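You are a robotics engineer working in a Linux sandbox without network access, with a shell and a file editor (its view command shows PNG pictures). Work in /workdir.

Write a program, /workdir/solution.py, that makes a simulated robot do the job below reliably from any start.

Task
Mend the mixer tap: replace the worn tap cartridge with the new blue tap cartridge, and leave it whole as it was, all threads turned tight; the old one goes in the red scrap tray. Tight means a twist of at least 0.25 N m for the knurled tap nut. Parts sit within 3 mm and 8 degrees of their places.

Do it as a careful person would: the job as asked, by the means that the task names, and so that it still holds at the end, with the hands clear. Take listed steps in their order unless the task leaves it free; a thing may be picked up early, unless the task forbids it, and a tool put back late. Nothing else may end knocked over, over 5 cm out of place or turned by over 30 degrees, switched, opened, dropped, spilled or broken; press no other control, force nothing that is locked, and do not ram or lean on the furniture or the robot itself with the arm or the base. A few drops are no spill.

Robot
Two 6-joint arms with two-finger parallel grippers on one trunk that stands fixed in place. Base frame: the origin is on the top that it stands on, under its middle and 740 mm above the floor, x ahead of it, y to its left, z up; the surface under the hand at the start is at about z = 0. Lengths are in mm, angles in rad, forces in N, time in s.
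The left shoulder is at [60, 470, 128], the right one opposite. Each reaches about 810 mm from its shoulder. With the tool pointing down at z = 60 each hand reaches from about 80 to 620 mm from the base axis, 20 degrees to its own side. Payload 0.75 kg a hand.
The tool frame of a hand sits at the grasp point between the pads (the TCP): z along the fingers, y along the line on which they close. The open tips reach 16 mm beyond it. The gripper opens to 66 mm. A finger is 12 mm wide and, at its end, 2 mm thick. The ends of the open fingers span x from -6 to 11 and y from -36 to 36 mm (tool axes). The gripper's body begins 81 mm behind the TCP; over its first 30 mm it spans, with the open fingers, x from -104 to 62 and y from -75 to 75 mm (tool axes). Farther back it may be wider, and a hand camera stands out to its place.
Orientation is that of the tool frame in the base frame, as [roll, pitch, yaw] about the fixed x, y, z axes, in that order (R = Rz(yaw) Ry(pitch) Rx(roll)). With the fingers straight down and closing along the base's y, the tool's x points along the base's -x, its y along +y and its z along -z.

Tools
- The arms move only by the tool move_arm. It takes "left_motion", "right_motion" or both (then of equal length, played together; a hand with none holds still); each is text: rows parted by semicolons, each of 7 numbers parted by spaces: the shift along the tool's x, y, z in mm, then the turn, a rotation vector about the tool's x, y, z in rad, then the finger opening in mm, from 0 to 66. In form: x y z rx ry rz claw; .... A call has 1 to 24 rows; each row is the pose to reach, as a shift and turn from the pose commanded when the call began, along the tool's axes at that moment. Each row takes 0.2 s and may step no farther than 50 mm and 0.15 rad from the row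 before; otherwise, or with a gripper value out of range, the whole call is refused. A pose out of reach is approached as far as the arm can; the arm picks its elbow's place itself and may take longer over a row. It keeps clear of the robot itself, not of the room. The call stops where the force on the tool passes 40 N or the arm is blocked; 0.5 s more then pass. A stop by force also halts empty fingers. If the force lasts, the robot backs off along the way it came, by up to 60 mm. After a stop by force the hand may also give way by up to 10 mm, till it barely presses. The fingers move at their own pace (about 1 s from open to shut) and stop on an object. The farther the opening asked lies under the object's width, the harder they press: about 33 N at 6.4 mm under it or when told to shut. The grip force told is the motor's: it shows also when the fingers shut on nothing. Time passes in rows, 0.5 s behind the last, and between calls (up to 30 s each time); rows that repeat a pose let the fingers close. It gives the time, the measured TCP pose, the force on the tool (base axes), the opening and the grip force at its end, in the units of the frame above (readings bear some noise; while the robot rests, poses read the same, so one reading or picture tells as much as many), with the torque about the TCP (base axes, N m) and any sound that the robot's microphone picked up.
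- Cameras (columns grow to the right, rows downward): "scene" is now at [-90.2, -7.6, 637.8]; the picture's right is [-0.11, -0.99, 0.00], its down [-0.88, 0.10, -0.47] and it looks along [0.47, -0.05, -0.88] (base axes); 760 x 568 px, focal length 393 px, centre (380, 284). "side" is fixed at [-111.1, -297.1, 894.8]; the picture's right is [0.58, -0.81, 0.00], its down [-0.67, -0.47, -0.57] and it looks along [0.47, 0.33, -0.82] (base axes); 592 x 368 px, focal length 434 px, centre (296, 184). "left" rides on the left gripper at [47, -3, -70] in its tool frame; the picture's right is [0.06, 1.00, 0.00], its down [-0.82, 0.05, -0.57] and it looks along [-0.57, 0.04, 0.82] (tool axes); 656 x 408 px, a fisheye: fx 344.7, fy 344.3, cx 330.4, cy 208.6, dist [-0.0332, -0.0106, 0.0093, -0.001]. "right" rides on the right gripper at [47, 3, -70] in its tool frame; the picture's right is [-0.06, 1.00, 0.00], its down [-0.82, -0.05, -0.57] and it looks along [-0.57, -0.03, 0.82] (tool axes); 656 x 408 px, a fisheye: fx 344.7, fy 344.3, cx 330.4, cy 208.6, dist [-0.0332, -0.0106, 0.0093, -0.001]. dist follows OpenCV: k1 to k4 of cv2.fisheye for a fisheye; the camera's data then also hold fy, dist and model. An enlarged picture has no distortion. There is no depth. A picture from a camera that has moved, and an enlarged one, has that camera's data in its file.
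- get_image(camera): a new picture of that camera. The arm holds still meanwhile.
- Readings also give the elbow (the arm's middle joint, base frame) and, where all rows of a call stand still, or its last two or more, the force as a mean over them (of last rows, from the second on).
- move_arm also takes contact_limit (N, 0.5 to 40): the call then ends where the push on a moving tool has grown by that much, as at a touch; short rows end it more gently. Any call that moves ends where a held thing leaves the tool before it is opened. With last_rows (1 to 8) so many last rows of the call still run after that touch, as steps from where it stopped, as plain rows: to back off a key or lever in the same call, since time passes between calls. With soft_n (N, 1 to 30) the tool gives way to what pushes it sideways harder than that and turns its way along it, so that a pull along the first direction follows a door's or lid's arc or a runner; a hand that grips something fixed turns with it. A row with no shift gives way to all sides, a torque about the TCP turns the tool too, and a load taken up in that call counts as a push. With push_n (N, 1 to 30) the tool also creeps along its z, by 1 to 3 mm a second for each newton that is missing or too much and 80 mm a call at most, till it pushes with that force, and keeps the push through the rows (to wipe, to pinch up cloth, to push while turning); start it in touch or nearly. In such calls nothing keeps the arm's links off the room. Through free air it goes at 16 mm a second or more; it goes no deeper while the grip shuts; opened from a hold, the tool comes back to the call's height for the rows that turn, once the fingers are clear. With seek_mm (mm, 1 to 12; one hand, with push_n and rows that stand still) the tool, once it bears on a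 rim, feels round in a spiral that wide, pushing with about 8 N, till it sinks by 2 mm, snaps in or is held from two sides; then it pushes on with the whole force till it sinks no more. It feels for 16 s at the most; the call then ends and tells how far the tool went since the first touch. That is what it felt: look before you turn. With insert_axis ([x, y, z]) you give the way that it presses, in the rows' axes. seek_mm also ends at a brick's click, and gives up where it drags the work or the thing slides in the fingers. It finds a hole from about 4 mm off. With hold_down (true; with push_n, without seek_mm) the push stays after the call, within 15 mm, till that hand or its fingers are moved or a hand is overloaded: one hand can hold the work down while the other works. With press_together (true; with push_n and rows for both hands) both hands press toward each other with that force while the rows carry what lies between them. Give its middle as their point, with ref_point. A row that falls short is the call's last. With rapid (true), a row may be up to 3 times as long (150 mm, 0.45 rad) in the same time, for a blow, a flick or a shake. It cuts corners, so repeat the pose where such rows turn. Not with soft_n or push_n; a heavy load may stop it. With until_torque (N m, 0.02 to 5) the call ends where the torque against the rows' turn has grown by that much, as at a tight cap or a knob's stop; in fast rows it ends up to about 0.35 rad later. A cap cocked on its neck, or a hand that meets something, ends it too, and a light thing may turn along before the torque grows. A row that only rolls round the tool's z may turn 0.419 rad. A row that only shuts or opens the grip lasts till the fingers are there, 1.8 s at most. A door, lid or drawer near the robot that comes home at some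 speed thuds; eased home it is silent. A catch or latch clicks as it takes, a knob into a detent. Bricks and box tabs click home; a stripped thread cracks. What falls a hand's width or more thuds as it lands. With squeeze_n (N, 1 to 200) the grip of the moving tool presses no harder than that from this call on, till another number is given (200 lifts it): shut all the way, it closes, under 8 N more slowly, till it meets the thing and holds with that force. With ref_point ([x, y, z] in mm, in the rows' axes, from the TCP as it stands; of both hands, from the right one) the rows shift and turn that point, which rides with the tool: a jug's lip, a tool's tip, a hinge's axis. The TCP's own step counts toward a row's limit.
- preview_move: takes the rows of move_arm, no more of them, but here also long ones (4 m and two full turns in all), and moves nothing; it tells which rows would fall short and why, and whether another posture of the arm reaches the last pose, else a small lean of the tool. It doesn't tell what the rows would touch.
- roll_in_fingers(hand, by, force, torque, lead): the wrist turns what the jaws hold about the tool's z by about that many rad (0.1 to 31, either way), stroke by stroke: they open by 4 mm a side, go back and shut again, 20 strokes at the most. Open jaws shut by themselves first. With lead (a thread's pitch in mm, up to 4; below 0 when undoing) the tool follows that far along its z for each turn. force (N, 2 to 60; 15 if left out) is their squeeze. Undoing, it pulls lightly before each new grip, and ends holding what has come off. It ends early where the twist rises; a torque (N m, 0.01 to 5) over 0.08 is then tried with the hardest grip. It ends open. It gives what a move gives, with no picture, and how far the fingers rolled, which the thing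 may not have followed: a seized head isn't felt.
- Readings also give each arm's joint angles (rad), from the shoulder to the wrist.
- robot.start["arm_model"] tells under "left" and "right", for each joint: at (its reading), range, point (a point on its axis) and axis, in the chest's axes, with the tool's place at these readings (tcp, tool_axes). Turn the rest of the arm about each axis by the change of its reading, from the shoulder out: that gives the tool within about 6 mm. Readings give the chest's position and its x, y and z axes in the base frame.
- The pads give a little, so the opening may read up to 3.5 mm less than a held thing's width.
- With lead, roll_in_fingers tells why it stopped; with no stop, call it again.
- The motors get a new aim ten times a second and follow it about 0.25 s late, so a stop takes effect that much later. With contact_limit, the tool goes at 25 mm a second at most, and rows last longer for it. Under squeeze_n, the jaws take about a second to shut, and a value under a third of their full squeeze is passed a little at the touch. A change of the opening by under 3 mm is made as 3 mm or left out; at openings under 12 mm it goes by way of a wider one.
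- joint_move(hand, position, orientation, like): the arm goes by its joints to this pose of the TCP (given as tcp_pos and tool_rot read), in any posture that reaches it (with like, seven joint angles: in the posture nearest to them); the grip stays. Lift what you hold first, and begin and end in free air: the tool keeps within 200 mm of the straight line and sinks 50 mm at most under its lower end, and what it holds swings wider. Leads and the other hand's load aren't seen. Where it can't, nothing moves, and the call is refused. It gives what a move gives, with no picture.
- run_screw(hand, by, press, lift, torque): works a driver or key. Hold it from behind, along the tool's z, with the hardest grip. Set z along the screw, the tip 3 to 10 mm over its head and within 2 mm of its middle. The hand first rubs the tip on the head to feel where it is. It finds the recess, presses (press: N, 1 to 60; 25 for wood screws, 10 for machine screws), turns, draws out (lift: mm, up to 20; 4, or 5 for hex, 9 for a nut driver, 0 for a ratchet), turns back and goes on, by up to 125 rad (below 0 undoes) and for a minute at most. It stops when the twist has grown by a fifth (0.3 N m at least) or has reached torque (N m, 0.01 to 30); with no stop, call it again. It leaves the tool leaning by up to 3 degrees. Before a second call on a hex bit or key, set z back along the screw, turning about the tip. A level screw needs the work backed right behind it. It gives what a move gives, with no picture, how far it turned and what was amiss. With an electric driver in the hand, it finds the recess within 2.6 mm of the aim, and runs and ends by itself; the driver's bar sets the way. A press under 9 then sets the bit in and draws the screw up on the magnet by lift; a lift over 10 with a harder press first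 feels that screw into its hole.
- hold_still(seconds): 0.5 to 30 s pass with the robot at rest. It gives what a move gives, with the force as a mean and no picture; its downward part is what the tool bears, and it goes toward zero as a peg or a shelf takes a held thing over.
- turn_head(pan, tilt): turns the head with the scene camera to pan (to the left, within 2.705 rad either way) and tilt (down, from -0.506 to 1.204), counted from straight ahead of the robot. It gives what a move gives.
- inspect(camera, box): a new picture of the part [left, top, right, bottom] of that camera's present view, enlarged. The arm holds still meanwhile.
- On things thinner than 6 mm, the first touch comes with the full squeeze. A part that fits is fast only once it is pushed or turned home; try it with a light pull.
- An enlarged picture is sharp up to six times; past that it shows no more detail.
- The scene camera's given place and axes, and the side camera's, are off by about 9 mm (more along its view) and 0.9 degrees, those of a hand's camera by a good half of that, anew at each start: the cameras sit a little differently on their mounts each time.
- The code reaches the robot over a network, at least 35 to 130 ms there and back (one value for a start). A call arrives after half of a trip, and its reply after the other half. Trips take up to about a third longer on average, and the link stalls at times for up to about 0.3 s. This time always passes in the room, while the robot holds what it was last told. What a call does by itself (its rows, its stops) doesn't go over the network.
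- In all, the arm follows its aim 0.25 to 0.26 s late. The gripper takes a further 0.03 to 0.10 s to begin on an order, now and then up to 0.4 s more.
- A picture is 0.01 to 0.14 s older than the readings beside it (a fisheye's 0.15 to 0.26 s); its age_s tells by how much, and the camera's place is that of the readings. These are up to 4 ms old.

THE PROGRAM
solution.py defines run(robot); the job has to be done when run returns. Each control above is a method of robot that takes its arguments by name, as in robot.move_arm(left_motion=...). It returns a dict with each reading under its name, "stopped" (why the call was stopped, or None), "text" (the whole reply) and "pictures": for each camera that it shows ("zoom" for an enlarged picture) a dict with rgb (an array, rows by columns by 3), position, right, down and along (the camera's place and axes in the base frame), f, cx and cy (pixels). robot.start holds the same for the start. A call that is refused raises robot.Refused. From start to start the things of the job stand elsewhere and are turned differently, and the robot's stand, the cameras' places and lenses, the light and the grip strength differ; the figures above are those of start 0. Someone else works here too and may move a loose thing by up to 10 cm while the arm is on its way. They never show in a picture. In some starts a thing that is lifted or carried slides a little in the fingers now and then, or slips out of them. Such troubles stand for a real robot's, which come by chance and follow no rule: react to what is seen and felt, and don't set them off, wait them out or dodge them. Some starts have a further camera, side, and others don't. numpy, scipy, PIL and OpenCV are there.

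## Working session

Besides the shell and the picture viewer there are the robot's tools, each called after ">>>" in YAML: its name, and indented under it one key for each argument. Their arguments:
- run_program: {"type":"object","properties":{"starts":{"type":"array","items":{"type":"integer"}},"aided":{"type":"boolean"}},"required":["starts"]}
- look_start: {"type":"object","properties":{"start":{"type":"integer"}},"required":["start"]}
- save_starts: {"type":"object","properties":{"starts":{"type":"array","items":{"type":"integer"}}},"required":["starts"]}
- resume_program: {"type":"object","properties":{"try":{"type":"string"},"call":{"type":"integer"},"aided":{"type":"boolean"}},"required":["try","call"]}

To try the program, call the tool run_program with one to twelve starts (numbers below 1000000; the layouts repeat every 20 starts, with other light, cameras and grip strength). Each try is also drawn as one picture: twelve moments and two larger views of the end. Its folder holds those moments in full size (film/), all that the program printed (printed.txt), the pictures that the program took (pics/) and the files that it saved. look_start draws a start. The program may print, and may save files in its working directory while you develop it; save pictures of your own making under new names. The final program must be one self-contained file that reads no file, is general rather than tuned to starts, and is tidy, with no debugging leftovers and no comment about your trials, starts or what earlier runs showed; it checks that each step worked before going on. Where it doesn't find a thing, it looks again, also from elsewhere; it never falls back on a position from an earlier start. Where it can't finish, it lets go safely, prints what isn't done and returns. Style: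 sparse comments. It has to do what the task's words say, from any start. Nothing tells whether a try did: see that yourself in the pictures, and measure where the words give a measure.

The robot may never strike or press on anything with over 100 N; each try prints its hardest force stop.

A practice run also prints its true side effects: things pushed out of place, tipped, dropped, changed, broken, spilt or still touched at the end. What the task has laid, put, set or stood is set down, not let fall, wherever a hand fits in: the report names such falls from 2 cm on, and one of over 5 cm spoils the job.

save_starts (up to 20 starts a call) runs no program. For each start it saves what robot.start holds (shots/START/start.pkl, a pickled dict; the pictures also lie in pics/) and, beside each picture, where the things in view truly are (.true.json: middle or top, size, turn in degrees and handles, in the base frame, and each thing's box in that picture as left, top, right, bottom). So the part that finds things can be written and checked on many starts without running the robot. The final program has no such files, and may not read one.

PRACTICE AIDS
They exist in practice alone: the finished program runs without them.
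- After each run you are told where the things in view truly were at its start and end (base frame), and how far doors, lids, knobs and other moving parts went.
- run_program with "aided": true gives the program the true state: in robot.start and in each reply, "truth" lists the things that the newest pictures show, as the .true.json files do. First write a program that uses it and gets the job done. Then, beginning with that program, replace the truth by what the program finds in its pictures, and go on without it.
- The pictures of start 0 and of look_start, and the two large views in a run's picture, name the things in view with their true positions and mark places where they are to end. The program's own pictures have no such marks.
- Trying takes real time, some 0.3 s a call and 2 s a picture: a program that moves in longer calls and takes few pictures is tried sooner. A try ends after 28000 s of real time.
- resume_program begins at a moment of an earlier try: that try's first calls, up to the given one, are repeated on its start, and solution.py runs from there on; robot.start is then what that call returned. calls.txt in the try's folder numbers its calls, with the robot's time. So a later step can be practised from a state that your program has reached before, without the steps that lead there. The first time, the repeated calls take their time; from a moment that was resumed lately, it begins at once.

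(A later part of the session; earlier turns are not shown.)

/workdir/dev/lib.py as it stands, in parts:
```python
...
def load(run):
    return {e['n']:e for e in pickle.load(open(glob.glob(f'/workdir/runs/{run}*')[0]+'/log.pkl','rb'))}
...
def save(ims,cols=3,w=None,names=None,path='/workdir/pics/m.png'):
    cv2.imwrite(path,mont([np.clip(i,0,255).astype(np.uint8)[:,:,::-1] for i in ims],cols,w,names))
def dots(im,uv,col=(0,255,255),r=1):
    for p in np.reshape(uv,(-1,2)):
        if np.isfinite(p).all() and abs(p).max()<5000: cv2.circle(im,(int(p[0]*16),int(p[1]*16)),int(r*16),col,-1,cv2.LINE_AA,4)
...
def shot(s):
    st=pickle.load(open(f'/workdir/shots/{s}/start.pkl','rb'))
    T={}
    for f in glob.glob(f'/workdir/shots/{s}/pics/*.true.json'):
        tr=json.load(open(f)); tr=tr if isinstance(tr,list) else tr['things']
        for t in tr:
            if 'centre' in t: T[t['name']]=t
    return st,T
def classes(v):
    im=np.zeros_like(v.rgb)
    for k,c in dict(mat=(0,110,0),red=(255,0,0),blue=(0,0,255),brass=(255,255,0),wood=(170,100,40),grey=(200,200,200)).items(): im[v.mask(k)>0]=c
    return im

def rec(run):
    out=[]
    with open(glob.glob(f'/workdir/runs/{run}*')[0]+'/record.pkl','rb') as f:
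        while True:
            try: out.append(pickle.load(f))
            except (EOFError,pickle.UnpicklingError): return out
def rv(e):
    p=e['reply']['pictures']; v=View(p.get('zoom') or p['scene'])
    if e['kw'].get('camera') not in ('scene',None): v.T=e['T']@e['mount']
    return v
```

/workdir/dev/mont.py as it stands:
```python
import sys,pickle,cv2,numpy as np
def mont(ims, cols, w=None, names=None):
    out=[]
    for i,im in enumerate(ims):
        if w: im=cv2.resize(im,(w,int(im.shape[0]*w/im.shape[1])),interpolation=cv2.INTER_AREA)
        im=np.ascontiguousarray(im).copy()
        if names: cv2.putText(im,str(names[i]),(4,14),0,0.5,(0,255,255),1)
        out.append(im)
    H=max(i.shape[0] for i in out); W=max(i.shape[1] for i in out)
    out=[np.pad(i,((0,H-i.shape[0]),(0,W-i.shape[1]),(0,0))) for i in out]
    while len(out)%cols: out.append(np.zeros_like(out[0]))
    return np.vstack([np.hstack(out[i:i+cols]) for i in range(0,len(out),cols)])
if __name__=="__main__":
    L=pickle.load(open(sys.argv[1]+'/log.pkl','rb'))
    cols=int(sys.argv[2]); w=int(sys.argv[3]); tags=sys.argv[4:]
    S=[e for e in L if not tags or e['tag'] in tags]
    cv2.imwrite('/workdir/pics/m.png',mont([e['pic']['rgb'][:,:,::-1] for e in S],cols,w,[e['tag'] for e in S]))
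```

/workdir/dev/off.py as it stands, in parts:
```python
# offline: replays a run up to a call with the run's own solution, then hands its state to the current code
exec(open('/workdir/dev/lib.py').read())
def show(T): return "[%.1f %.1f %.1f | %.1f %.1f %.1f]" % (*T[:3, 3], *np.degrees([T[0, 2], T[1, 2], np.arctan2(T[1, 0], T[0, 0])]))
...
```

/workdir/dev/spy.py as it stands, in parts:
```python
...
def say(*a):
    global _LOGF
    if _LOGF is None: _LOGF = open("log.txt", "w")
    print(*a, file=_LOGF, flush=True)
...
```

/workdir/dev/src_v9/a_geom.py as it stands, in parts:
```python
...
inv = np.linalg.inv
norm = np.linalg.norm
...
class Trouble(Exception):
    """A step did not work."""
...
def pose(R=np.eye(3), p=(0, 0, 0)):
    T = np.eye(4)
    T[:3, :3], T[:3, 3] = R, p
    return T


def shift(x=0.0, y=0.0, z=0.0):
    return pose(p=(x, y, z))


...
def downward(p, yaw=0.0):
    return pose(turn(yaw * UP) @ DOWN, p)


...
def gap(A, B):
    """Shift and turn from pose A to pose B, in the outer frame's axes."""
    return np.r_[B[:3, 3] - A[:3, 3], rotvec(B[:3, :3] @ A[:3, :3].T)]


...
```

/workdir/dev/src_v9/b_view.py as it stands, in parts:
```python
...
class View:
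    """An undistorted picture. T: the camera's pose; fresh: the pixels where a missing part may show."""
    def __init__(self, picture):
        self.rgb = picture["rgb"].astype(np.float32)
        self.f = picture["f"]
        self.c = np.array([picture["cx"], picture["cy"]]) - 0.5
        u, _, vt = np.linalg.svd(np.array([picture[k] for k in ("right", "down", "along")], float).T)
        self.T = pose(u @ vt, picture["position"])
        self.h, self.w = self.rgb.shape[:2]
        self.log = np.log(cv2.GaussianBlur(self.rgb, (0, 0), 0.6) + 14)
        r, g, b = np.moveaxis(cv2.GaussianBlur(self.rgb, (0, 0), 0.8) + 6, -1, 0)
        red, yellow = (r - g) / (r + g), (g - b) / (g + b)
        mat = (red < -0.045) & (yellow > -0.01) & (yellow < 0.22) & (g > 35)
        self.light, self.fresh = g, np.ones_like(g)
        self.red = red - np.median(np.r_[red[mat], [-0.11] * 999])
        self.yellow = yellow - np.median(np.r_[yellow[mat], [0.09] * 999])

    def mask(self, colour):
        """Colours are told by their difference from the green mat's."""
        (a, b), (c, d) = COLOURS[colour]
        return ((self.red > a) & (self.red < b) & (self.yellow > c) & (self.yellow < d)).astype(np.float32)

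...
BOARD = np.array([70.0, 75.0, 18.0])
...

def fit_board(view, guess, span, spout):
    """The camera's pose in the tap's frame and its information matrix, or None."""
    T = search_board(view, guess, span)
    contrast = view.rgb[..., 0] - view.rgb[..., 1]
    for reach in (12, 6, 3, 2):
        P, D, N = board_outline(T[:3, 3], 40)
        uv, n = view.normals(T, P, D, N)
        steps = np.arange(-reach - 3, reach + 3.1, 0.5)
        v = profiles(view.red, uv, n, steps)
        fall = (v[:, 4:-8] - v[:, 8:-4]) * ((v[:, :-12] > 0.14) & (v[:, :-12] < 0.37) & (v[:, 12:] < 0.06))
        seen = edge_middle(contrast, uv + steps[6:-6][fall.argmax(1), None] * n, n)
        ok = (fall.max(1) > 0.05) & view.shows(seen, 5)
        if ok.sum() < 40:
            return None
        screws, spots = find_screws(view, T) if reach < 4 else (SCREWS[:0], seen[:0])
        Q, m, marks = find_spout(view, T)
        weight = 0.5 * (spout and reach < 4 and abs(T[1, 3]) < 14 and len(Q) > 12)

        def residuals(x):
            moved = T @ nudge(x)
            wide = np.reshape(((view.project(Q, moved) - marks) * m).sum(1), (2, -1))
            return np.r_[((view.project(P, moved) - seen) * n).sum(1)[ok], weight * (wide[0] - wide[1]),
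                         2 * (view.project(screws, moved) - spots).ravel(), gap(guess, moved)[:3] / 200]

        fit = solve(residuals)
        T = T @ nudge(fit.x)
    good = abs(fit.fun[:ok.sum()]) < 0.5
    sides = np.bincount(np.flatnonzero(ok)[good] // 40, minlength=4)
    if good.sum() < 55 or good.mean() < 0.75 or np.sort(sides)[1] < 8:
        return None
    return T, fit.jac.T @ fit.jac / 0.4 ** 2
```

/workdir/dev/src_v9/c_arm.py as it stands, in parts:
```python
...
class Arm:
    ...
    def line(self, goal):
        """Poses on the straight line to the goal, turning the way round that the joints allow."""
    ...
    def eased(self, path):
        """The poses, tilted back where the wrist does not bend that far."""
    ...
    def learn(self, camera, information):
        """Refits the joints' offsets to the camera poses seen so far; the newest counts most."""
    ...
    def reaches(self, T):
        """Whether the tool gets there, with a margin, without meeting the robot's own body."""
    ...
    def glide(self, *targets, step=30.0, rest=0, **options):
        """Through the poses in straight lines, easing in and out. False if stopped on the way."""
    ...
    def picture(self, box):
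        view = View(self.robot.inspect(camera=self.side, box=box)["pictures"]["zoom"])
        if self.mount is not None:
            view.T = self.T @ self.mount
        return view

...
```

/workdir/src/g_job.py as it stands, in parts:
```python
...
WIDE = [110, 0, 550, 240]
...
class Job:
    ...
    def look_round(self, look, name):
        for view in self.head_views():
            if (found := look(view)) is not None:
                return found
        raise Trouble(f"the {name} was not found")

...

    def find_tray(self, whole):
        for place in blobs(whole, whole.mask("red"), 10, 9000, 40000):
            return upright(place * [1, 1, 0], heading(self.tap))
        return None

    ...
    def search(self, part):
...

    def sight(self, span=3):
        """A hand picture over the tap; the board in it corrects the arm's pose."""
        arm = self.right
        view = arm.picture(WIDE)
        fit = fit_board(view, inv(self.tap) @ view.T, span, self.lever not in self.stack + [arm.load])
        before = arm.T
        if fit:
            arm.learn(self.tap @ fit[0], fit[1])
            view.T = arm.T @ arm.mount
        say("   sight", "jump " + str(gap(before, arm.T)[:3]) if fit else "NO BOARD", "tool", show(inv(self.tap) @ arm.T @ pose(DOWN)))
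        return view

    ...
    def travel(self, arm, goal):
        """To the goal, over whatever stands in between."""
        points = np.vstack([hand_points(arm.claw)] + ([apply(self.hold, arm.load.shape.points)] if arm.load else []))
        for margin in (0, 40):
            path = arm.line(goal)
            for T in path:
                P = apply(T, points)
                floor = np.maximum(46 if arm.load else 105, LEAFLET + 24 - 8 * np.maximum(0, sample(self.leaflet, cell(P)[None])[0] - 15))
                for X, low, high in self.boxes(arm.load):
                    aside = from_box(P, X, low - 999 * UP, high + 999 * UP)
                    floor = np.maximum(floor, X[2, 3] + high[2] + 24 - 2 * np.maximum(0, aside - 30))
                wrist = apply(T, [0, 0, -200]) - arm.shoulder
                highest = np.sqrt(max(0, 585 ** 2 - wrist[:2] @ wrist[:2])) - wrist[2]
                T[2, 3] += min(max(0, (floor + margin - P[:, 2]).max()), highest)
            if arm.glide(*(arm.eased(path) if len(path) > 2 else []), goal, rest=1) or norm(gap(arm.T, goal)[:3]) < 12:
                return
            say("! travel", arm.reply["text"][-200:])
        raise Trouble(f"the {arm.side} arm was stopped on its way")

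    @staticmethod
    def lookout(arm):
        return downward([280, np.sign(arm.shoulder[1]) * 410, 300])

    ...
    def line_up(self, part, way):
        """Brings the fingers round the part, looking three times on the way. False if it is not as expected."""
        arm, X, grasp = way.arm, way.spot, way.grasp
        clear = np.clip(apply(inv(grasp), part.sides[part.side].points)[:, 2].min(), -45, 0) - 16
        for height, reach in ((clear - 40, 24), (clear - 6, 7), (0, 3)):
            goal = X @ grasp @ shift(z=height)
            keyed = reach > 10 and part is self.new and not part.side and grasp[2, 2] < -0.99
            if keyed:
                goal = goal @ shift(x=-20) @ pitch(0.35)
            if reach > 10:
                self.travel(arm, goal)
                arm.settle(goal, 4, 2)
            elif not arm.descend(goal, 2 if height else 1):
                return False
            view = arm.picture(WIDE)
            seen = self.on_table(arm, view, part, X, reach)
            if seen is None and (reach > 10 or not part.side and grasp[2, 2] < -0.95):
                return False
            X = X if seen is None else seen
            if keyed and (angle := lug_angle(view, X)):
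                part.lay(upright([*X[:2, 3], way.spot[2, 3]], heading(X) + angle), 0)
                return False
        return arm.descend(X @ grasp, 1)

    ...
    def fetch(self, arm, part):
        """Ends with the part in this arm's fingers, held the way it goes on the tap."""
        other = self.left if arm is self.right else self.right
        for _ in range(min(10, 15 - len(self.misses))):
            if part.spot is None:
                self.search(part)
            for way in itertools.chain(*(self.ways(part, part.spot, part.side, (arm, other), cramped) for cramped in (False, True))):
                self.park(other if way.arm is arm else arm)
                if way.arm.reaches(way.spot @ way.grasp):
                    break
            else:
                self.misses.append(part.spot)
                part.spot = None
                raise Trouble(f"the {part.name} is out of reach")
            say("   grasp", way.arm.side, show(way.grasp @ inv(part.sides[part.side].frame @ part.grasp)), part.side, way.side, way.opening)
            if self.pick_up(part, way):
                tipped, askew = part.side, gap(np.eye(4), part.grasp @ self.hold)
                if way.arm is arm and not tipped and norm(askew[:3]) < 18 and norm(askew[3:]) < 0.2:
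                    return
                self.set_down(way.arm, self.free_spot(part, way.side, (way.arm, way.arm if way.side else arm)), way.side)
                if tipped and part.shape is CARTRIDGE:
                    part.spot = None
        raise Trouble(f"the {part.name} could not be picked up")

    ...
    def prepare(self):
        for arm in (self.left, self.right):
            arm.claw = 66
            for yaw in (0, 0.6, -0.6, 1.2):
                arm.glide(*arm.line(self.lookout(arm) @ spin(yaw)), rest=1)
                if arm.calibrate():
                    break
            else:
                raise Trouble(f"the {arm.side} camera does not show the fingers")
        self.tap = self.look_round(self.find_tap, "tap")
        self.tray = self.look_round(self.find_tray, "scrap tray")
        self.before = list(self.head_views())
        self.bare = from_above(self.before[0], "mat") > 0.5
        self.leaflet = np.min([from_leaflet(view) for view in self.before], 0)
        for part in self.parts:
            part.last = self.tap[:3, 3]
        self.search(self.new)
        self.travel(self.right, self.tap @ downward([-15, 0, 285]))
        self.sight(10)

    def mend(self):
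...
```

```bash
cd /workdir && cp -r src dev/src_v10 && python - <<'E'
p='src/g_job.py'; s=open(p).read()
def rep(a,b):
    global s
    assert s.count(a)==1,(a,s.count(a))
    s=s.replace(a,b)
rep('''    def find_tray(self, whole):''','''    def align(self):
        """A hand finds the tap's place better than the head does, so the head's view is shifted to agree."""
        arm = self.right
        for x, y in ((-15, 0), (-55, 0), (-15, -45), (-15, 45)):
            arm.glide(*arm.line(self.tap @ downward([x, y, 285])), rest=1)
            view = arm.picture(WIDE)
            if fit := fit_board(view, inv(self.tap) @ view.T, 13, True):
                error = pose(p=gap(self.tap @ fit[0], view.T)[:3] * [0.75, 0.75, 0])
                self.tap, self.head = error @ self.tap, inv(self.lens) @ error @ self.lens @ self.head
                say("   aligned", error[:3, 3], x, y, show(self.tap))
                arm.learn(self.tap @ fit[0], fit[1])
                return arm.glide(*arm.line(self.lookout(arm)), rest=1)
        raise Trouble("the hand camera does not show the tap's board")

    def find_tray(self, whole):''')
rep('''        self.tap = self.look_round(self.find_tap, "tap")
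''','''        self.tap = self.look_round(self.find_tap, "tap")
        self.align()
''')
rep('''        self.travel(self.right, self.tap @ downward([-15, 0, 285]))
        self.sight(10)
''','')
rep('''    def sight(self, span=3):''','''    def sight(self):''')
rep('''        fit = fit_board(view, inv(self.tap) @ view.T, span, self.lever not in self.stack + [arm.load])
''','''        guess, spout = inv(self.tap) @ view.T, self.lever not in self.stack + [arm.load]
        fit = fit_board(view, guess, 3, spout)
''')
rep('''        for height, reach in ((clear - 40, 24), (clear - 6, 7), (0, 3)):''','''        for height, reach in ((clear - 40, 24 if arm.sightings else 40), (clear - 6, 7), (0, 3)):''')
rep('''                if way.arm.reaches(way.spot @ way.grasp):''','''                if all(way.arm.reaches(way.spot @ way.grasp @ shift(z=-height)) for height in (0, 85)):''')
rep('''            say("! travel", arm.reply["text"][-200:])
''','''            say("! travel", arm.reply["text"][-200:])
            done = np.argmin([norm(gap(arm.T, T) * [1, 1, 1, 80, 80, 80]) for T in path])
            arm.glide(*list(arm.eased(path[:max(1, done)]))[::-1], rest=1)
''')
rep('''        guess, spout = inv(self.tap) @ view.T, self.lever not in self.stack + [arm.load]
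        fit = fit_board(view, guess, 3, spout)
''','''        fit = fit_board(view, inv(self.tap) @ view.T, 3, self.lever not in self.stack + [arm.load])
''')
open(p,'w').write(s)
E
grep -n -B12 -A3 "NO BOARD" runs/029_start50/log.txt | grep "sight\|TAKE\|PUT\|in hand" | cut -c1-200;  grep -l "NO BOARD" runs/028*/log.txt; for f in runs/028*/log.txt; do awk '/^(TAKE|PUT|SCRAP)/{s=$0} /NO BOARD/{print FILENAME, s, $0}' $f; done | cut -c1-170
```

```text
273:   sight NO BOARD tool [2.8 -0.7 210.4 | -0.4 0.6 -0.2]
279:   sight NO BOARD tool [2.9 -0.3 180.0 | 0.0 0.0 -0.1]
586-   in hand nut [-0.4 -0.1 0.5 | 0.1 -0.2 -0.0] 0.83 at [121.1 -394.9 22.1 | 0.7 -0.9 1.0] TRUE c=124 -402 37 foot=23 yaw=-88 tilt=1 [0.83]
589:   sight NO BOARD tool [3.5 -1.8 221.0 | -1.0 1.3 -0.4]
590-   in hand nut [-0.4 -0.1 0.4 | 0.1 -0.2 0.0] 0.78 at [3.0 -2.4 201.3 | -0.8 1.1 -0.4] TRUE c=3 -2 215 foot=201 yaw=-89 tilt=1 [0.78]
884:   sight NO BOARD tool [2.7 0.6 201.3 | -0.4 -0.2 -0.1]
885-   in hand dome [-0.4 0.1 -0.5 | 0.1 -0.3 -0.0] 0.64 at [0.6 0.9 152.8 | -0.3 -0.5 -0.1] TRUE c=0 1 184 foot=153 yaw=167 tilt=1 [0.64]
runs/028_start47/log.txt
runs/028_start50/log.txt
runs/028_start56/log.txt
runs/028_start47/log.txt PUT ON lever    sight NO BOARD tool [2.5 -0.7 223.5 | 1.7 0.2 0.8]
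runs/028_start47/log.txt PUT ON lever    sight NO BOARD tool [0.3 3.2 194.5 | -1.8 -2.6 0.9]
runs/028_start47/log.txt PUT ON lever    sight NO BOARD tool [1.4 -0.9 180.8 | -2.2 -4.5 0.8]
runs/028_start50/log.txt TAKE OFF dome    sight NO BOARD tool [3.1 -0.7 157.4 | 0.1 0.1 -0.0]
runs/028_start50/log.txt TAKE OFF nut    sight NO BOARD tool [0.8 0.6 145.8 | -0.0 0.1 0.2]
runs/028_start50/log.txt PUT ON nut    sight NO BOARD tool [0.1 0.6 157.1 | 0.4 0.3 -0.2]
runs/028_start50/log.txt PUT ON nut    sight NO BOARD tool [-0.5 0.2 139.9 | 0.2 -0.2 -0.1]
runs/028_start50/log.txt PUT ON ring    sight NO BOARD tool [0.9 0.3 162.7 | -0.2 -0.4 -0.1]
runs/028_start50/log.txt PUT ON dome    sight NO BOARD tool [1.8 -1.4 256.9 | 0.6 -0.5 -0.0]
runs/028_start56/log.txt PUT ON lever    sight NO BOARD tool [4.4 -1.9 227.8 | 0.2 -1.3 0.2]
```

```bash
cd /workdir && cat > dev/x7.py <<'E'
exec(open('/workdir/dev/lib.py').read())
say=lambda *a:None
import inspect
src=open('/workdir/src/b_view.py').read()
f=src[src.index('def fit_board'):].replace('def fit_board','def fb').replace("        if ok.sum() < 40:\n            return None","        if ok.sum() < 40:\n            return ('few',reach,int(ok.sum())),T,seen,ok,ok").replace("    if good.sum() < 55","    return (int(ok.sum()),int(good.sum()),sides.tolist()),T,seen,ok,good\n    if good.sum() < 55")
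exec(f)
ims=[]
for run in ('028_start47','028_start50','028_start56','029_start50','029_start66'):
    L=open(f'/workdir/runs/{run}/log.txt').read().split('\n'); R=rec(run)
    for i,l in enumerate(L):
        if 'NO BOARD' in l:
            n=int(re.search(r'#(\d+)',L[i-1])[1]); e=R[n]; v=rv(e)
            r=fb(v,inv(e['tap'])@v.T,3,False); print(run,n,r[0],fb(v,inv(e['tap'])@v.T,7,False)[0])
            im=v.rgb.astype(np.uint8).copy(); s=r[2][r[3]]; dots(im,s,(255,0,0),2)
            if r[0][0]!='few': dots(im,s[r[4]],(0,255,255),2)
            ims.append(im)
save(ims[:15],4,400)
E
python dev/x7.py
```

```text
028_start47 649 (59, 59, [6, 4, 40, 9]) (59, 59, [6, 4, 40, 9])
028_start47 663 (53, 53, [11, 2, 40, 0]) (53, 53, [11, 2, 40, 0])
028_start47 681 (56, 56, [12, 4, 40, 0]) (56, 56, [12, 4, 40, 0])
028_start50 94 ('few', 12, 22) ('few', 12, 20)
028_start50 147 (43, 42, [11, 2, 26, 3]) ('few', 12, 35)
028_start50 534 (46, 46, [18, 0, 22, 6]) (46, 46, [18, 0, 22, 6])
028_start50 538 ('few', 12, 32) ('few', 12, 33)
028_start50 606 ('few', 12, 37) ('few', 12, 37)
028_start50 630 (45, 45, [24, 0, 15, 6]) (45, 45, [24, 0, 15, 6])
028_start56 514 (73, 73, [7, 4, 40, 22]) (74, 73, [6, 4, 40, 23])
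029_start50 218 ('few', 12, 32) ('few', 12, 39)
029_start50 223 (50, 48, [9, 11, 26, 2]) (51, 49, [10, 11, 26, 2])
029_start50 455 ('few', 12, 23) ('few', 12, 23)
029_start50 674 (50, 50, [25, 0, 18, 7]) (50, 50, [25, 0, 18, 7])
029_start66 457 (89, 89, [6, 3, 40, 40]) (89, 89, [6, 3, 40, 40])
```

View /workdir/pics/m.png

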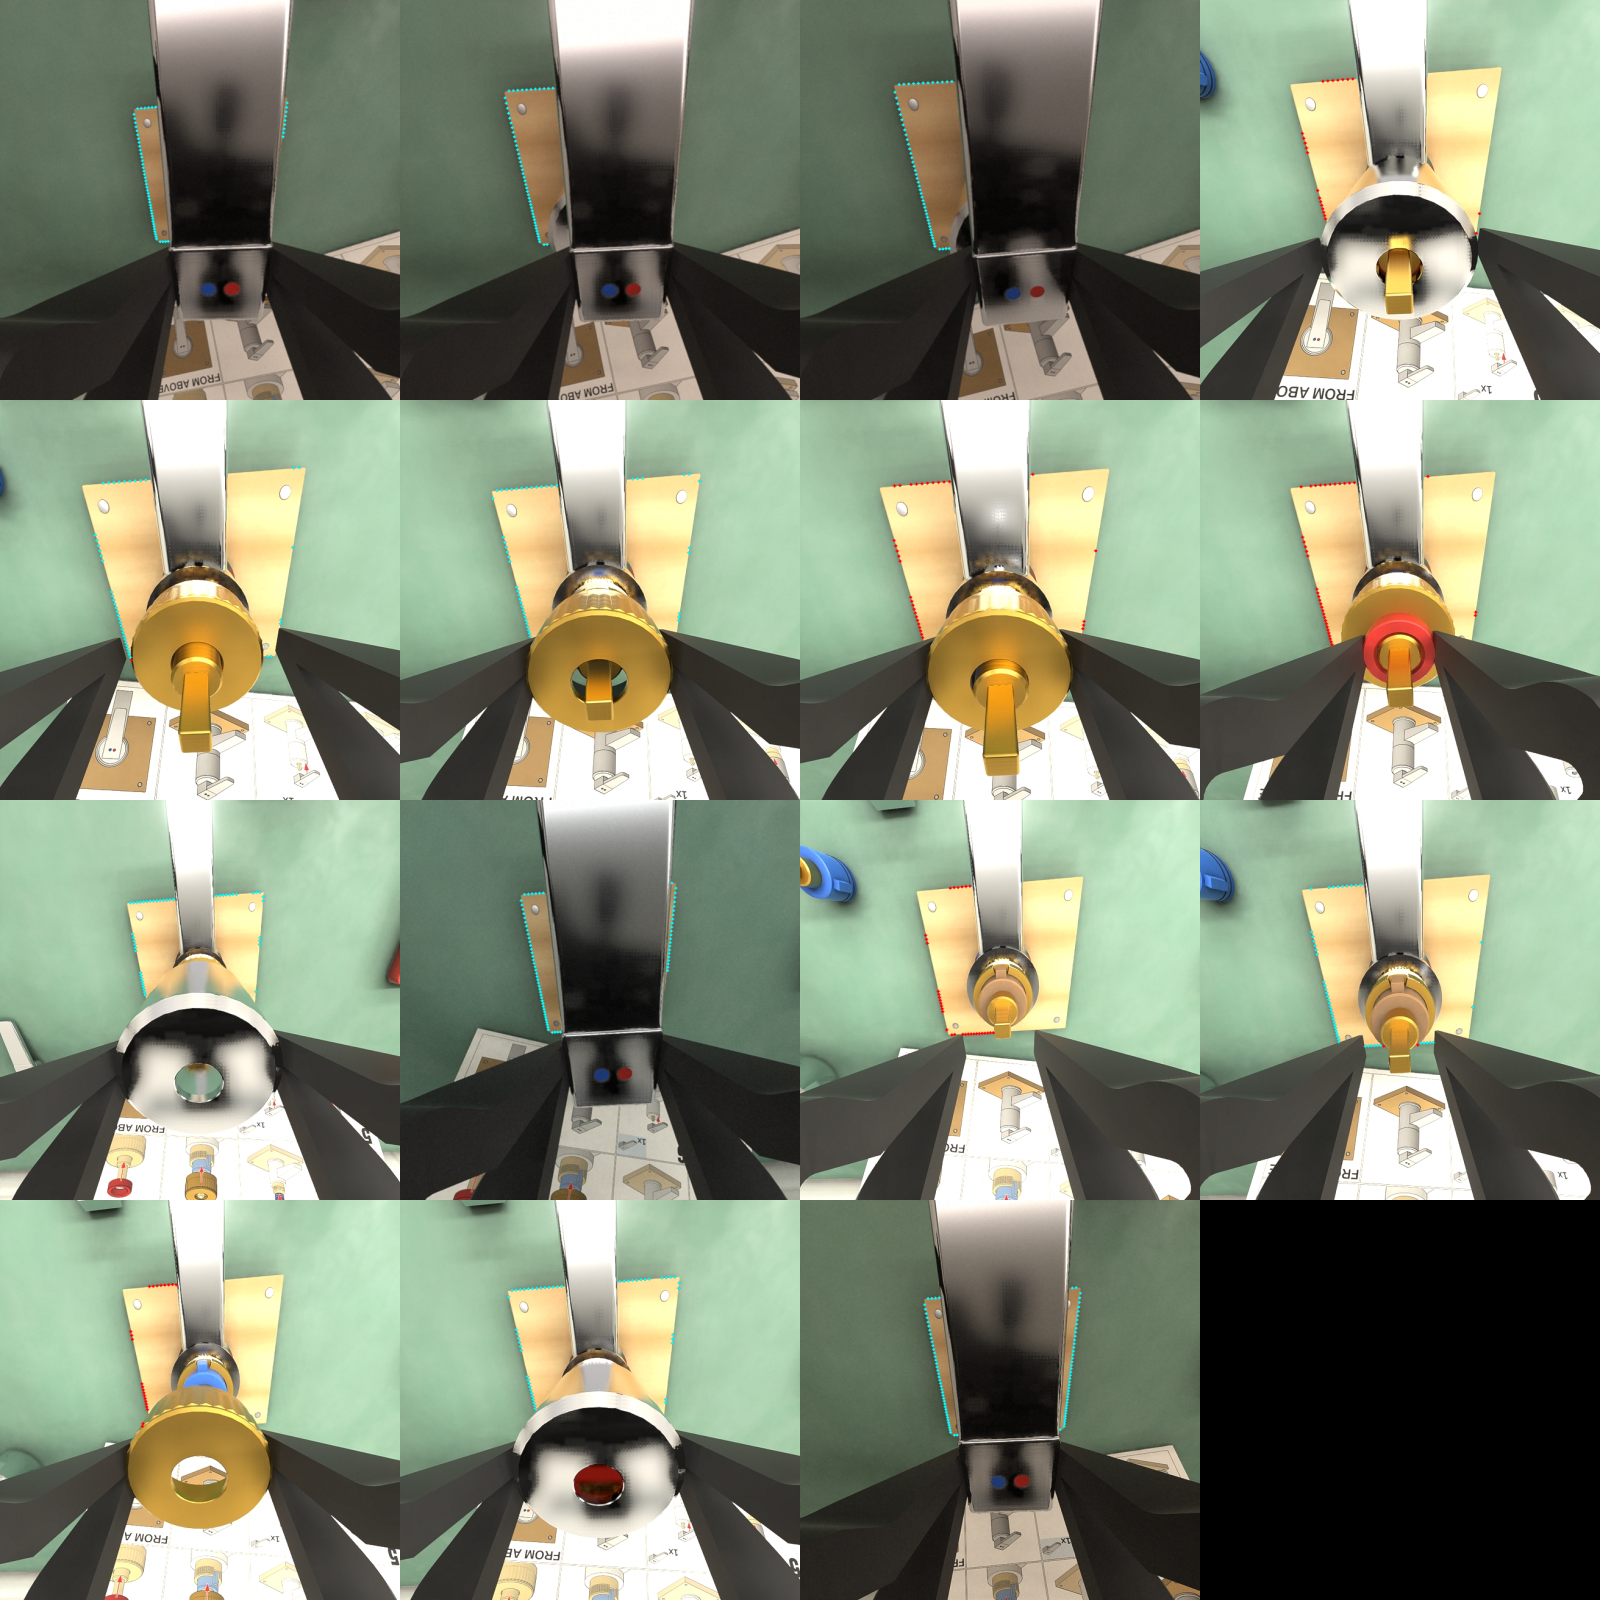

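```bash
cd /workdir && cat > dev/x8.py <<'E'
exec(open('/workdir/dev/lib.py').read())
seen={}
for d in sorted(glob.glob('/workdir/runs/0[12]*_start*'))[::-1]:
    s=int(d.split('start')[1])
    if s in seen: continue
    try: f=open(d+'/record.pkl','rb'); st=pickle.load(f)
    except Exception: continue
    row=[]
    for c in ('scene','right','left'):
        v=View(st['pictures'][c]); m=v.mask('mat')>0; row.append(np.median(v.rgb[m],0) if m.any() else np.zeros(3))
    seen[s]=np.array(row)
for k,c in enumerate(('scene','right','left')):
    o=sorted(seen,key=lambda s:seen[s][k,1]); print(c,[(s,int(seen[s][k,1])) for s in o[:5]],'med',seen[o[len(o)//2]][k],[(s,int(seen[s][k,1])) for s in o[-7:]])
E
python dev/x8.py; ls shots | wc -l
```

```text
scene [(12, 82), (23, 89), (66, 94), (14, 98), (68, 99)] med [ 93. 119. 104.] [(51, 145), (2, 146), (32, 147), (40, 147), (45, 155), (50, 162), (3, 166)]
right [(26, 79), (31, 84), (8, 84), (56, 85), (41, 86)] med [ 90. 107.  85.] [(32, 129), (42, 132), (19, 132), (34, 133), (45, 135), (55, 152), (50, 171)]
left [(49, 86), (24, 86), (14, 92), (16, 94), (11, 94)] med [ 95. 116.  93.] [(20, 146), (55, 148), (67, 149), (65, 149), (61, 152), (5, 152), (28, 155)]
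20
```

```bash
cd /workdir && python - <<'E'
p='src/b_view.py'; s=open(p).read()
a='''        mat = (red < -0.045)'''
assert s.count(a)==1
s=s.replace(a,'''        clipped = np.clip((r - 245) / 10, 0, 1)
        red = np.maximum(red, clipped * np.minimum(0.15, 0.8 * yellow) + (1 - clipped) * red)
'''+a)
open(p,'w').write(s)
E
python dev/x7.py
```

```text
028_start47 649 (59, 59, [6, 4, 40, 9]) (59, 59, [6, 4, 40, 9])
028_start47 663 (53, 53, [11, 2, 40, 0]) (53, 53, [11, 2, 40, 0])
028_start47 681 (56, 56, [12, 4, 40, 0]) (56, 56, [12, 4, 40, 0])
028_start50 94 (91, 87, [25, 0, 26, 36]) (91, 87, [25, 0, 26, 36])
028_start50 147 (100, 95, [24, 2, 39, 30]) (100, 95, [24, 2, 39, 30])
028_start50 534 (94, 92, [25, 0, 33, 34]) (94, 91, [25, 0, 32, 34])
028_start50 538 (89, 86, [23, 0, 32, 31]) (89, 86, [23, 0, 32, 31])
028_start50 606 (102, 97, [23, 0, 37, 37]) (102, 97, [23, 0, 37, 37])
028_start50 630 (89, 84, [28, 0, 28, 28]) (89, 84, [28, 0, 28, 28])
028_start56 514 (73, 73, [7, 4, 40, 22]) (74, 73, [6, 4, 40, 23])
029_start50 218 (138, 136, [28, 30, 40, 38]) (138, 128, [28, 30, 32, 38])
029_start50 223 (119, 116, [27, 11, 39, 39]) (119, 116, [27, 11, 39, 39])
029_start50 455 (105, 96, [28, 3, 26, 39]) (105, 96, [28, 3, 26, 39])
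029_start50 674 (91, 87, [27, 0, 29, 31]) (91, 87, [27, 0, 29, 31])
029_start66 457 (89, 89, [6, 3, 40, 40]) (89, 89, [6, 3, 40, 40])
```

>>> save_starts:
  starts: [200,201,202,203,204,205,206,207,208,209,210,211,212,213,214,215,216,217,218,219]

```text
shots/200: start.pkl, pics/000_scene.true.json, pics/000_right.true.json, pics/000_left.true.json, pics/000_side.true.json
shots/201: start.pkl, pics/000_scene.true.json, pics/000_right.true.json, pics/000_left.true.json, pics/000_side.true.json
shots/202: start.pkl, pics/000_scene.true.json, pics/000_right.true.json, pics/000_left.true.json, pics/000_side.true.json
shots/203: start.pkl, pics/000_scene.true.json, pics/000_right.true.json, pics/000_left.true.json, pics/000_side.true.json
shots/204: start.pkl, pics/000_scene.true.json, pics/000_right.true.json, pics/000_left.true.json, pics/000_side.true.json
shots/205: start.pkl, pics/000_scene.true.json, pics/000_right.true.json, pics/000_left.true.json, pics/000_side.true.json
shots/206: start.pkl, pics/000_scene.true.json, pics/000_right.true.json, pics/000_left.true.json, pics/000_side.true.json
shots/207: start.pkl, pics/000_scene.true.json, pics/000_right.true.json, pics/000_left.true.json, pics/000_side.true.json
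shots/208: start.pkl, pics/000_scene.true.json, pics/000_right.true.json, pics/000_left.true.json, pics/000_side.true.json
shots/209: start.pkl, pics/000_scene.true.json, pics/000_right.true.json, pics/000_left.true.json, pics/000_side.true.json
shots/210: start.pkl, pics/000_scene.true.json, pics/000_right.true.json, pics/000_left.true.json, pics/000_side.true.json
shots/211: start.pkl, pics/000_scene.true.json, pics/000_right.true.json, pics/000_left.true.json, pics/000_side.true.json
shots/212: start.pkl, pics/000_scene.true.json, pics/000_right.true.json, pics/000_left.true.json, pics/000_side.true.json
shots/213: start.pkl, pics/000_scene.true.json, pics/000_right.true.json, pics/000_left.true.json, pics/000_side.true.json
shots/214: start.pkl, pics/000_scene.true.json, pics/000_right.true.json, pics/000_left.true.json, pics/000_side.true.json
shots/215: start.pkl, pics/000_scene.true.json, pics/000_right.true.json, pics/000_left.true.json, pics/000_side.true.json
shots/216: start.pkl, pics/000_scene.true.json, pics/000_right.true.json, pics/000_left.true.json, pics/000_side.true.json
shots/217: start.pkl, pics/000_scene.true.json, pics/000_right.true.json, pics/000_left.true.json, pics/000_side.true.json
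shots/218: start.pkl, pics/000_scene.true.json, pics/000_right.true.json, pics/000_left.true.json, pics/000_side.true.json
shots/219: start.pkl, pics/000_scene.true.json, pics/000_right.true.json, pics/000_left.true.json, pics/000_side.true.json
```

>>> save_starts:
  starts: [220,221,222,223,224,225,226,227,228,229,230,231,232,233,234,235,236,237,238,239]

```text
shots/220: start.pkl, pics/000_scene.true.json, pics/000_right.true.json, pics/000_left.true.json, pics/000_side.true.json
shots/221: start.pkl, pics/000_scene.true.json, pics/000_right.true.json, pics/000_left.true.json, pics/000_side.true.json
shots/222: start.pkl, pics/000_scene.true.json, pics/000_right.true.json, pics/000_left.true.json, pics/000_side.true.json
shots/223: start.pkl, pics/000_scene.true.json, pics/000_right.true.json, pics/000_left.true.json, pics/000_side.true.json
shots/224: start.pkl, pics/000_scene.true.json, pics/000_right.true.json, pics/000_left.true.json, pics/000_side.true.json
shots/225: start.pkl, pics/000_scene.true.json, pics/000_right.true.json, pics/000_left.true.json, pics/000_side.true.json
shots/226: start.pkl, pics/000_scene.true.json, pics/000_right.true.json, pics/000_left.true.json, pics/000_side.true.json
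shots/227: start.pkl, pics/000_scene.true.json, pics/000_right.true.json, pics/000_left.true.json, pics/000_side.true.json
shots/228: start.pkl, pics/000_scene.true.json, pics/000_right.true.json, pics/000_left.true.json, pics/000_side.true.json
shots/229: start.pkl, pics/000_scene.true.json, pics/000_right.true.json, pics/000_left.true.json, pics/000_side.true.json
shots/230: start.pkl, pics/000_scene.true.json, pics/000_right.true.json, pics/000_left.true.json, pics/000_side.true.json
shots/231: start.pkl, pics/000_scene.true.json, pics/000_right.true.json, pics/000_left.true.json, pics/000_side.true.json
shots/232: start.pkl, pics/000_scene.true.json, pics/000_right.true.json, pics/000_left.true.json, pics/000_side.true.json
shots/233: start.pkl, pics/000_scene.true.json, pics/000_right.true.json, pics/000_left.true.json, pics/000_side.true.json
shots/234: start.pkl, pics/000_scene.true.json, pics/000_right.true.json, pics/000_left.true.json, pics/000_side.true.json
shots/235: start.pkl, pics/000_scene.true.json, pics/000_right.true.json, pics/000_left.true.json, pics/000_side.true.json
shots/236: start.pkl, pics/000_scene.true.json, pics/000_right.true.json, pics/000_left.true.json, pics/000_side.true.json
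shots/237: start.pkl, pics/000_scene.true.json, pics/000_right.true.json, pics/000_left.true.json, pics/000_side.true.json
shots/238: start.pkl, pics/000_scene.true.json, pics/000_right.true.json, pics/000_left.true.json, pics/000_side.true.json
shots/239: start.pkl, pics/000_scene.true.json, pics/000_right.true.json, pics/000_left.true.json, pics/000_side.true.json
```

>>> save_starts:
  starts: [240,241,242,243,244,245,246,247,248,249,250,251,252,253,254,255,256,257,258,259]

```text
shots/240: start.pkl, pics/000_scene.true.json, pics/000_right.true.json, pics/000_left.true.json, pics/000_side.true.json
shots/241: start.pkl, pics/000_scene.true.json, pics/000_right.true.json, pics/000_left.true.json, pics/000_side.true.json
shots/242: start.pkl, pics/000_scene.true.json, pics/000_right.true.json, pics/000_left.true.json, pics/000_side.true.json
shots/243: start.pkl, pics/000_scene.true.json, pics/000_right.true.json, pics/000_left.true.json, pics/000_side.true.json
shots/244: start.pkl, pics/000_scene.true.json, pics/000_right.true.json, pics/000_left.true.json, pics/000_side.true.json
shots/245: start.pkl, pics/000_scene.true.json, pics/000_right.true.json, pics/000_left.true.json, pics/000_side.true.json
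shots/246: start.pkl, pics/000_scene.true.json, pics/000_right.true.json, pics/000_left.true.json, pics/000_side.true.json
shots/247: start.pkl, pics/000_scene.true.json, pics/000_right.true.json, pics/000_left.true.json, pics/000_side.true.json
shots/248: start.pkl, pics/000_scene.true.json, pics/000_right.true.json, pics/000_left.true.json, pics/000_side.true.json
shots/249: start.pkl, pics/000_scene.true.json, pics/000_right.true.json, pics/000_left.true.json, pics/000_side.true.json
shots/250: start.pkl, pics/000_scene.true.json, pics/000_right.true.json, pics/000_left.true.json, pics/000_side.true.json
shots/251: start.pkl, pics/000_scene.true.json, pics/000_right.true.json, pics/000_left.true.json, pics/000_side.true.json
shots/252: start.pkl, pics/000_scene.true.json, pics/000_right.true.json, pics/000_left.true.json, pics/000_side.true.json
shots/253: start.pkl, pics/000_scene.true.json, pics/000_right.true.json, pics/000_left.true.json, pics/000_side.true.json
shots/254: start.pkl, pics/000_scene.true.json, pics/000_right.true.json, pics/000_left.true.json, pics/000_side.true.json
shots/255: start.pkl, pics/000_scene.true.json, pics/000_right.true.json, pics/000_left.true.json, pics/000_side.true.json
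shots/256: start.pkl, pics/000_scene.true.json, pics/000_right.true.json, pics/000_left.true.json, pics/000_side.true.json
shots/257: start.pkl, pics/000_scene.true.json, pics/000_right.true.json, pics/000_left.true.json, pics/000_side.true.json
shots/258: start.pkl, pics/000_scene.true.json, pics/000_right.true.json, pics/000_left.true.json, pics/000_side.true.json
shots/259: start.pkl, pics/000_scene.true.json, pics/000_right.true.json, pics/000_left.true.json, pics/000_side.true.json
```

>>> save_starts:
  starts: [260,261,262,263,264,265,266,267,268,269,270,271,272,273,274,275,276,277,278,279]

```text
shots/260: start.pkl, pics/000_scene.true.json, pics/000_right.true.json, pics/000_left.true.json, pics/000_side.true.json
shots/261: start.pkl, pics/000_scene.true.json, pics/000_right.true.json, pics/000_left.true.json, pics/000_side.true.json
shots/262: start.pkl, pics/000_scene.true.json, pics/000_right.true.json, pics/000_left.true.json, pics/000_side.true.json
shots/263: start.pkl, pics/000_scene.true.json, pics/000_right.true.json, pics/000_left.true.json, pics/000_side.true.json
shots/264: start.pkl, pics/000_scene.true.json, pics/000_right.true.json, pics/000_left.true.json, pics/000_side.true.json
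shots/265: start.pkl, pics/000_scene.true.json, pics/000_right.true.json, pics/000_left.true.json, pics/000_side.true.json
shots/266: start.pkl, pics/000_scene.true.json, pics/000_right.true.json, pics/000_left.true.json, pics/000_side.true.json
shots/267: start.pkl, pics/000_scene.true.json, pics/000_right.true.json, pics/000_left.true.json, pics/000_side.true.json
shots/268: start.pkl, pics/000_scene.true.json, pics/000_right.true.json, pics/000_left.true.json, pics/000_side.true.json
shots/269: start.pkl, pics/000_scene.true.json, pics/000_right.true.json, pics/000_left.true.json, pics/000_side.true.json
shots/270: start.pkl, pics/000_scene.true.json, pics/000_right.true.json, pics/000_left.true.json, pics/000_side.true.json
shots/271: start.pkl, pics/000_scene.true.json, pics/000_right.true.json, pics/000_left.true.json, pics/000_side.true.json
shots/272: start.pkl, pics/000_scene.true.json, pics/000_right.true.json, pics/000_left.true.json, pics/000_side.true.json
shots/273: start.pkl, pics/000_scene.true.json, pics/000_right.true.json, pics/000_left.true.json, pics/000_side.true.json
shots/274: start.pkl, pics/000_scene.true.json, pics/000_right.true.json, pics/000_left.true.json, pics/000_side.true.json
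shots/275: start.pkl, pics/000_scene.true.json, pics/000_right.true.json, pics/000_left.true.json, pics/000_side.true.json
shots/276: start.pkl, pics/000_scene.true.json, pics/000_right.true.json, pics/000_left.true.json, pics/000_side.true.json
shots/277: start.pkl, pics/000_scene.true.json, pics/000_right.true.json, pics/000_left.true.json, pics/000_side.true.json
shots/278: start.pkl, pics/000_scene.true.json, pics/000_right.true.json, pics/000_left.true.json, pics/000_side.true.json
shots/279: start.pkl, pics/000_scene.true.json, pics/000_right.true.json, pics/000_left.true.json, pics/000_side.true.json
```

>>> save_starts:
  starts: [280,281,282,283,284,285,286,287,288,289,290,291,292,293,294,295,296,297,298,299]

```text
shots/280: start.pkl, pics/000_scene.true.json, pics/000_right.true.json, pics/000_left.true.json, pics/000_side.true.json
shots/281: start.pkl, pics/000_scene.true.json, pics/000_right.true.json, pics/000_left.true.json, pics/000_side.true.json
shots/282: start.pkl, pics/000_scene.true.json, pics/000_right.true.json, pics/000_left.true.json, pics/000_side.true.json
shots/283: start.pkl, pics/000_scene.true.json, pics/000_right.true.json, pics/000_left.true.json, pics/000_side.true.json
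shots/284: start.pkl, pics/000_scene.true.json, pics/000_right.true.json, pics/000_left.true.json, pics/000_side.true.json
shots/285: start.pkl, pics/000_scene.true.json, pics/000_right.true.json, pics/000_left.true.json, pics/000_side.true.json
shots/286: start.pkl, pics/000_scene.true.json, pics/000_right.true.json, pics/000_left.true.json, pics/000_side.true.json
shots/287: start.pkl, pics/000_scene.true.json, pics/000_right.true.json, pics/000_left.true.json, pics/000_side.true.json
shots/288: start.pkl, pics/000_scene.true.json, pics/000_right.true.json, pics/000_left.true.json, pics/000_side.true.json
shots/289: start.pkl, pics/000_scene.true.json, pics/000_right.true.json, pics/000_left.true.json, pics/000_side.true.json
shots/290: start.pkl, pics/000_scene.true.json, pics/000_right.true.json, pics/000_left.true.json, pics/000_side.true.json
shots/291: start.pkl, pics/000_scene.true.json, pics/000_right.true.json, pics/000_left.true.json, pics/000_side.true.json
shots/292: start.pkl, pics/000_scene.true.json, pics/000_right.true.json, pics/000_left.true.json, pics/000_side.true.json
shots/293: start.pkl, pics/000_scene.true.json, pics/000_right.true.json, pics/000_left.true.json, pics/000_side.true.json
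shots/294: start.pkl, pics/000_scene.true.json, pics/000_right.true.json, pics/000_left.true.json, pics/000_side.true.json
shots/295: start.pkl, pics/000_scene.true.json, pics/000_right.true.json, pics/000_left.true.json, pics/000_side.true.json
shots/296: start.pkl, pics/000_scene.true.json, pics/000_right.true.json, pics/000_left.true.json, pics/000_side.true.json
shots/297: start.pkl, pics/000_scene.true.json, pics/000_right.true.json, pics/000_left.true.json, pics/000_side.true.json
shots/298: start.pkl, pics/000_scene.true.json, pics/000_right.true.json, pics/000_left.true.json, pics/000_side.true.json
shots/299: start.pkl, pics/000_scene.true.json, pics/000_right.true.json, pics/000_left.true.json, pics/000_side.true.json
```

```bash
cd /workdir && cat > dev/x9.py <<'E'
exec(open('/workdir/dev/lib.py').read())
S={}
def stats(st):
    d={}
    for c in ('scene','right','left'):
        v=View(st['pictures'][c]); m=cv2.erode(v.mask('mat'),np.ones((9,9)))>0
        r,g,b=np.median(v.rgb[m],0)+6
        G=v.rgb[...,1]; hp=G-cv2.GaussianBlur(G,(0,0),1.5)
        gr=np.hypot(cv2.Sobel(G,cv2.CV_32F,1,0),cv2.Sobel(G,cv2.CV_32F,0,1)); G2=cv2.GaussianBlur(G,(0,0),2); g2=np.hypot(cv2.Sobel(G2,cv2.CV_32F,1,0),cv2.Sobel(G2,cv2.CV_32F,0,1))
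        d[c+' light']=g-6; d[c+' red']=100*(r-g)/(r+g); d[c+' yellow']=100*(g-b)/(g+b); d[c+' noise']=1000*1.48*np.median(abs(hp[m]))/g; d[c+' sharp']=100*np.percentile(gr,99.3)/np.percentile(g2,99.3)
    return d
for s in range(200,300): S[s]=stats(shot(s)[0])
old={}
for d in sorted(glob.glob('/workdir/runs/02[3-9]*_start*'))[::-1]:
    s=int(d.split('start')[1])
    if s not in old:
        try: old[s]=stats(pickle.load(open(d+'/record.pkl','rb')))
        except Exception: pass
for k in S[200]:
    o=sorted(S,key=lambda s:S[s][k]); a=[x[k] for x in old.values()]
    print(k.ljust(13),' '.join('%d:%.0f'%(s,S[s][k]) for s in o[:3]),'| med %.0f |'%S[o[50]][k],' '.join('%d:%.0f'%(s,S[s][k]) for s in o[-3:]),'   run so far %.0f..%.0f'%(min(a),max(a)))
E
python dev/x9.py
```

```text
scene light   277:93 264:95 251:97 | med 120 | 294:148 225:151 261:166    run so far 96..163
scene red     225:-22 213:-14 267:-14 | med -10 | 283:-7 205:-7 269:-4    run so far -14..-6
scene yellow  225:1 219:3 272:4 | med 9 | 290:11 251:12 228:12    run so far 5..13
scene noise   229:5 266:5 263:5 | med 9 | 278:18 250:19 232:19    run so far 6..21
scene sharp   214:236 272:237 229:244 | med 293 | 244:337 224:338 258:344    run so far 250..336
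right light   285:83 200:84 297:84 | med 105 | 298:135 279:136 294:139    run so far 86..171
right red     213:-17 219:-16 201:-15 | med -11 | 205:-7 269:-7 230:-5    run so far -15..-7
right yellow  213:4 219:4 298:5 | med 9 | 244:11 250:12 253:12    run so far 6..13
right noise   272:5 289:5 286:5 | med 11 | 281:19 213:20 275:21    run so far 4..18
right sharp   207:171 240:172 220:173 | med 212 | 210:252 283:252 263:271    run so far 173..263
left light    201:86 217:86 278:88 | med 119 | 260:155 247:159 294:160    run so far 87..153
left red      284:-15 260:-14 253:-14 | med -11 | 234:-7 251:-7 263:-6    run so far -12..-6
left yellow   219:5 284:5 216:5 | med 8 | 266:13 228:13 251:14    run so far 6..13
left noise    225:4 204:4 260:4 | med 9 | 277:20 297:21 201:24    run so far 4..19
left sharp    203:159 206:161 211:161 | med 200 | 248:260 258:261 291:280    run so far 169..248
```

```bash
cd /workdir && cat > dev/x10.py <<'E'
exec(open('/workdir/dev/lib.py').read())
ims=[];names=[]
for s,c in ((225,'scene'),(269,'scene'),(219,'scene'),(261,'scene'),(230,'right'),(213,'right')):
    v=View(shot(s)[0]['pictures'][c]); ims+= [cv2.resize(v.rgb,(400,280)),cv2.resize(classes(v),(400,280))]; names+=[f'{s} {c}','']
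cv2.imwrite('/workdir/pics/m.png',np.vstack([np.hstack(ims[i:i+4]) for i in (0,4,8)]).astype(np.uint8)[:,:,::-1])
E
python dev/x10.py
```

```text
(no output)
```

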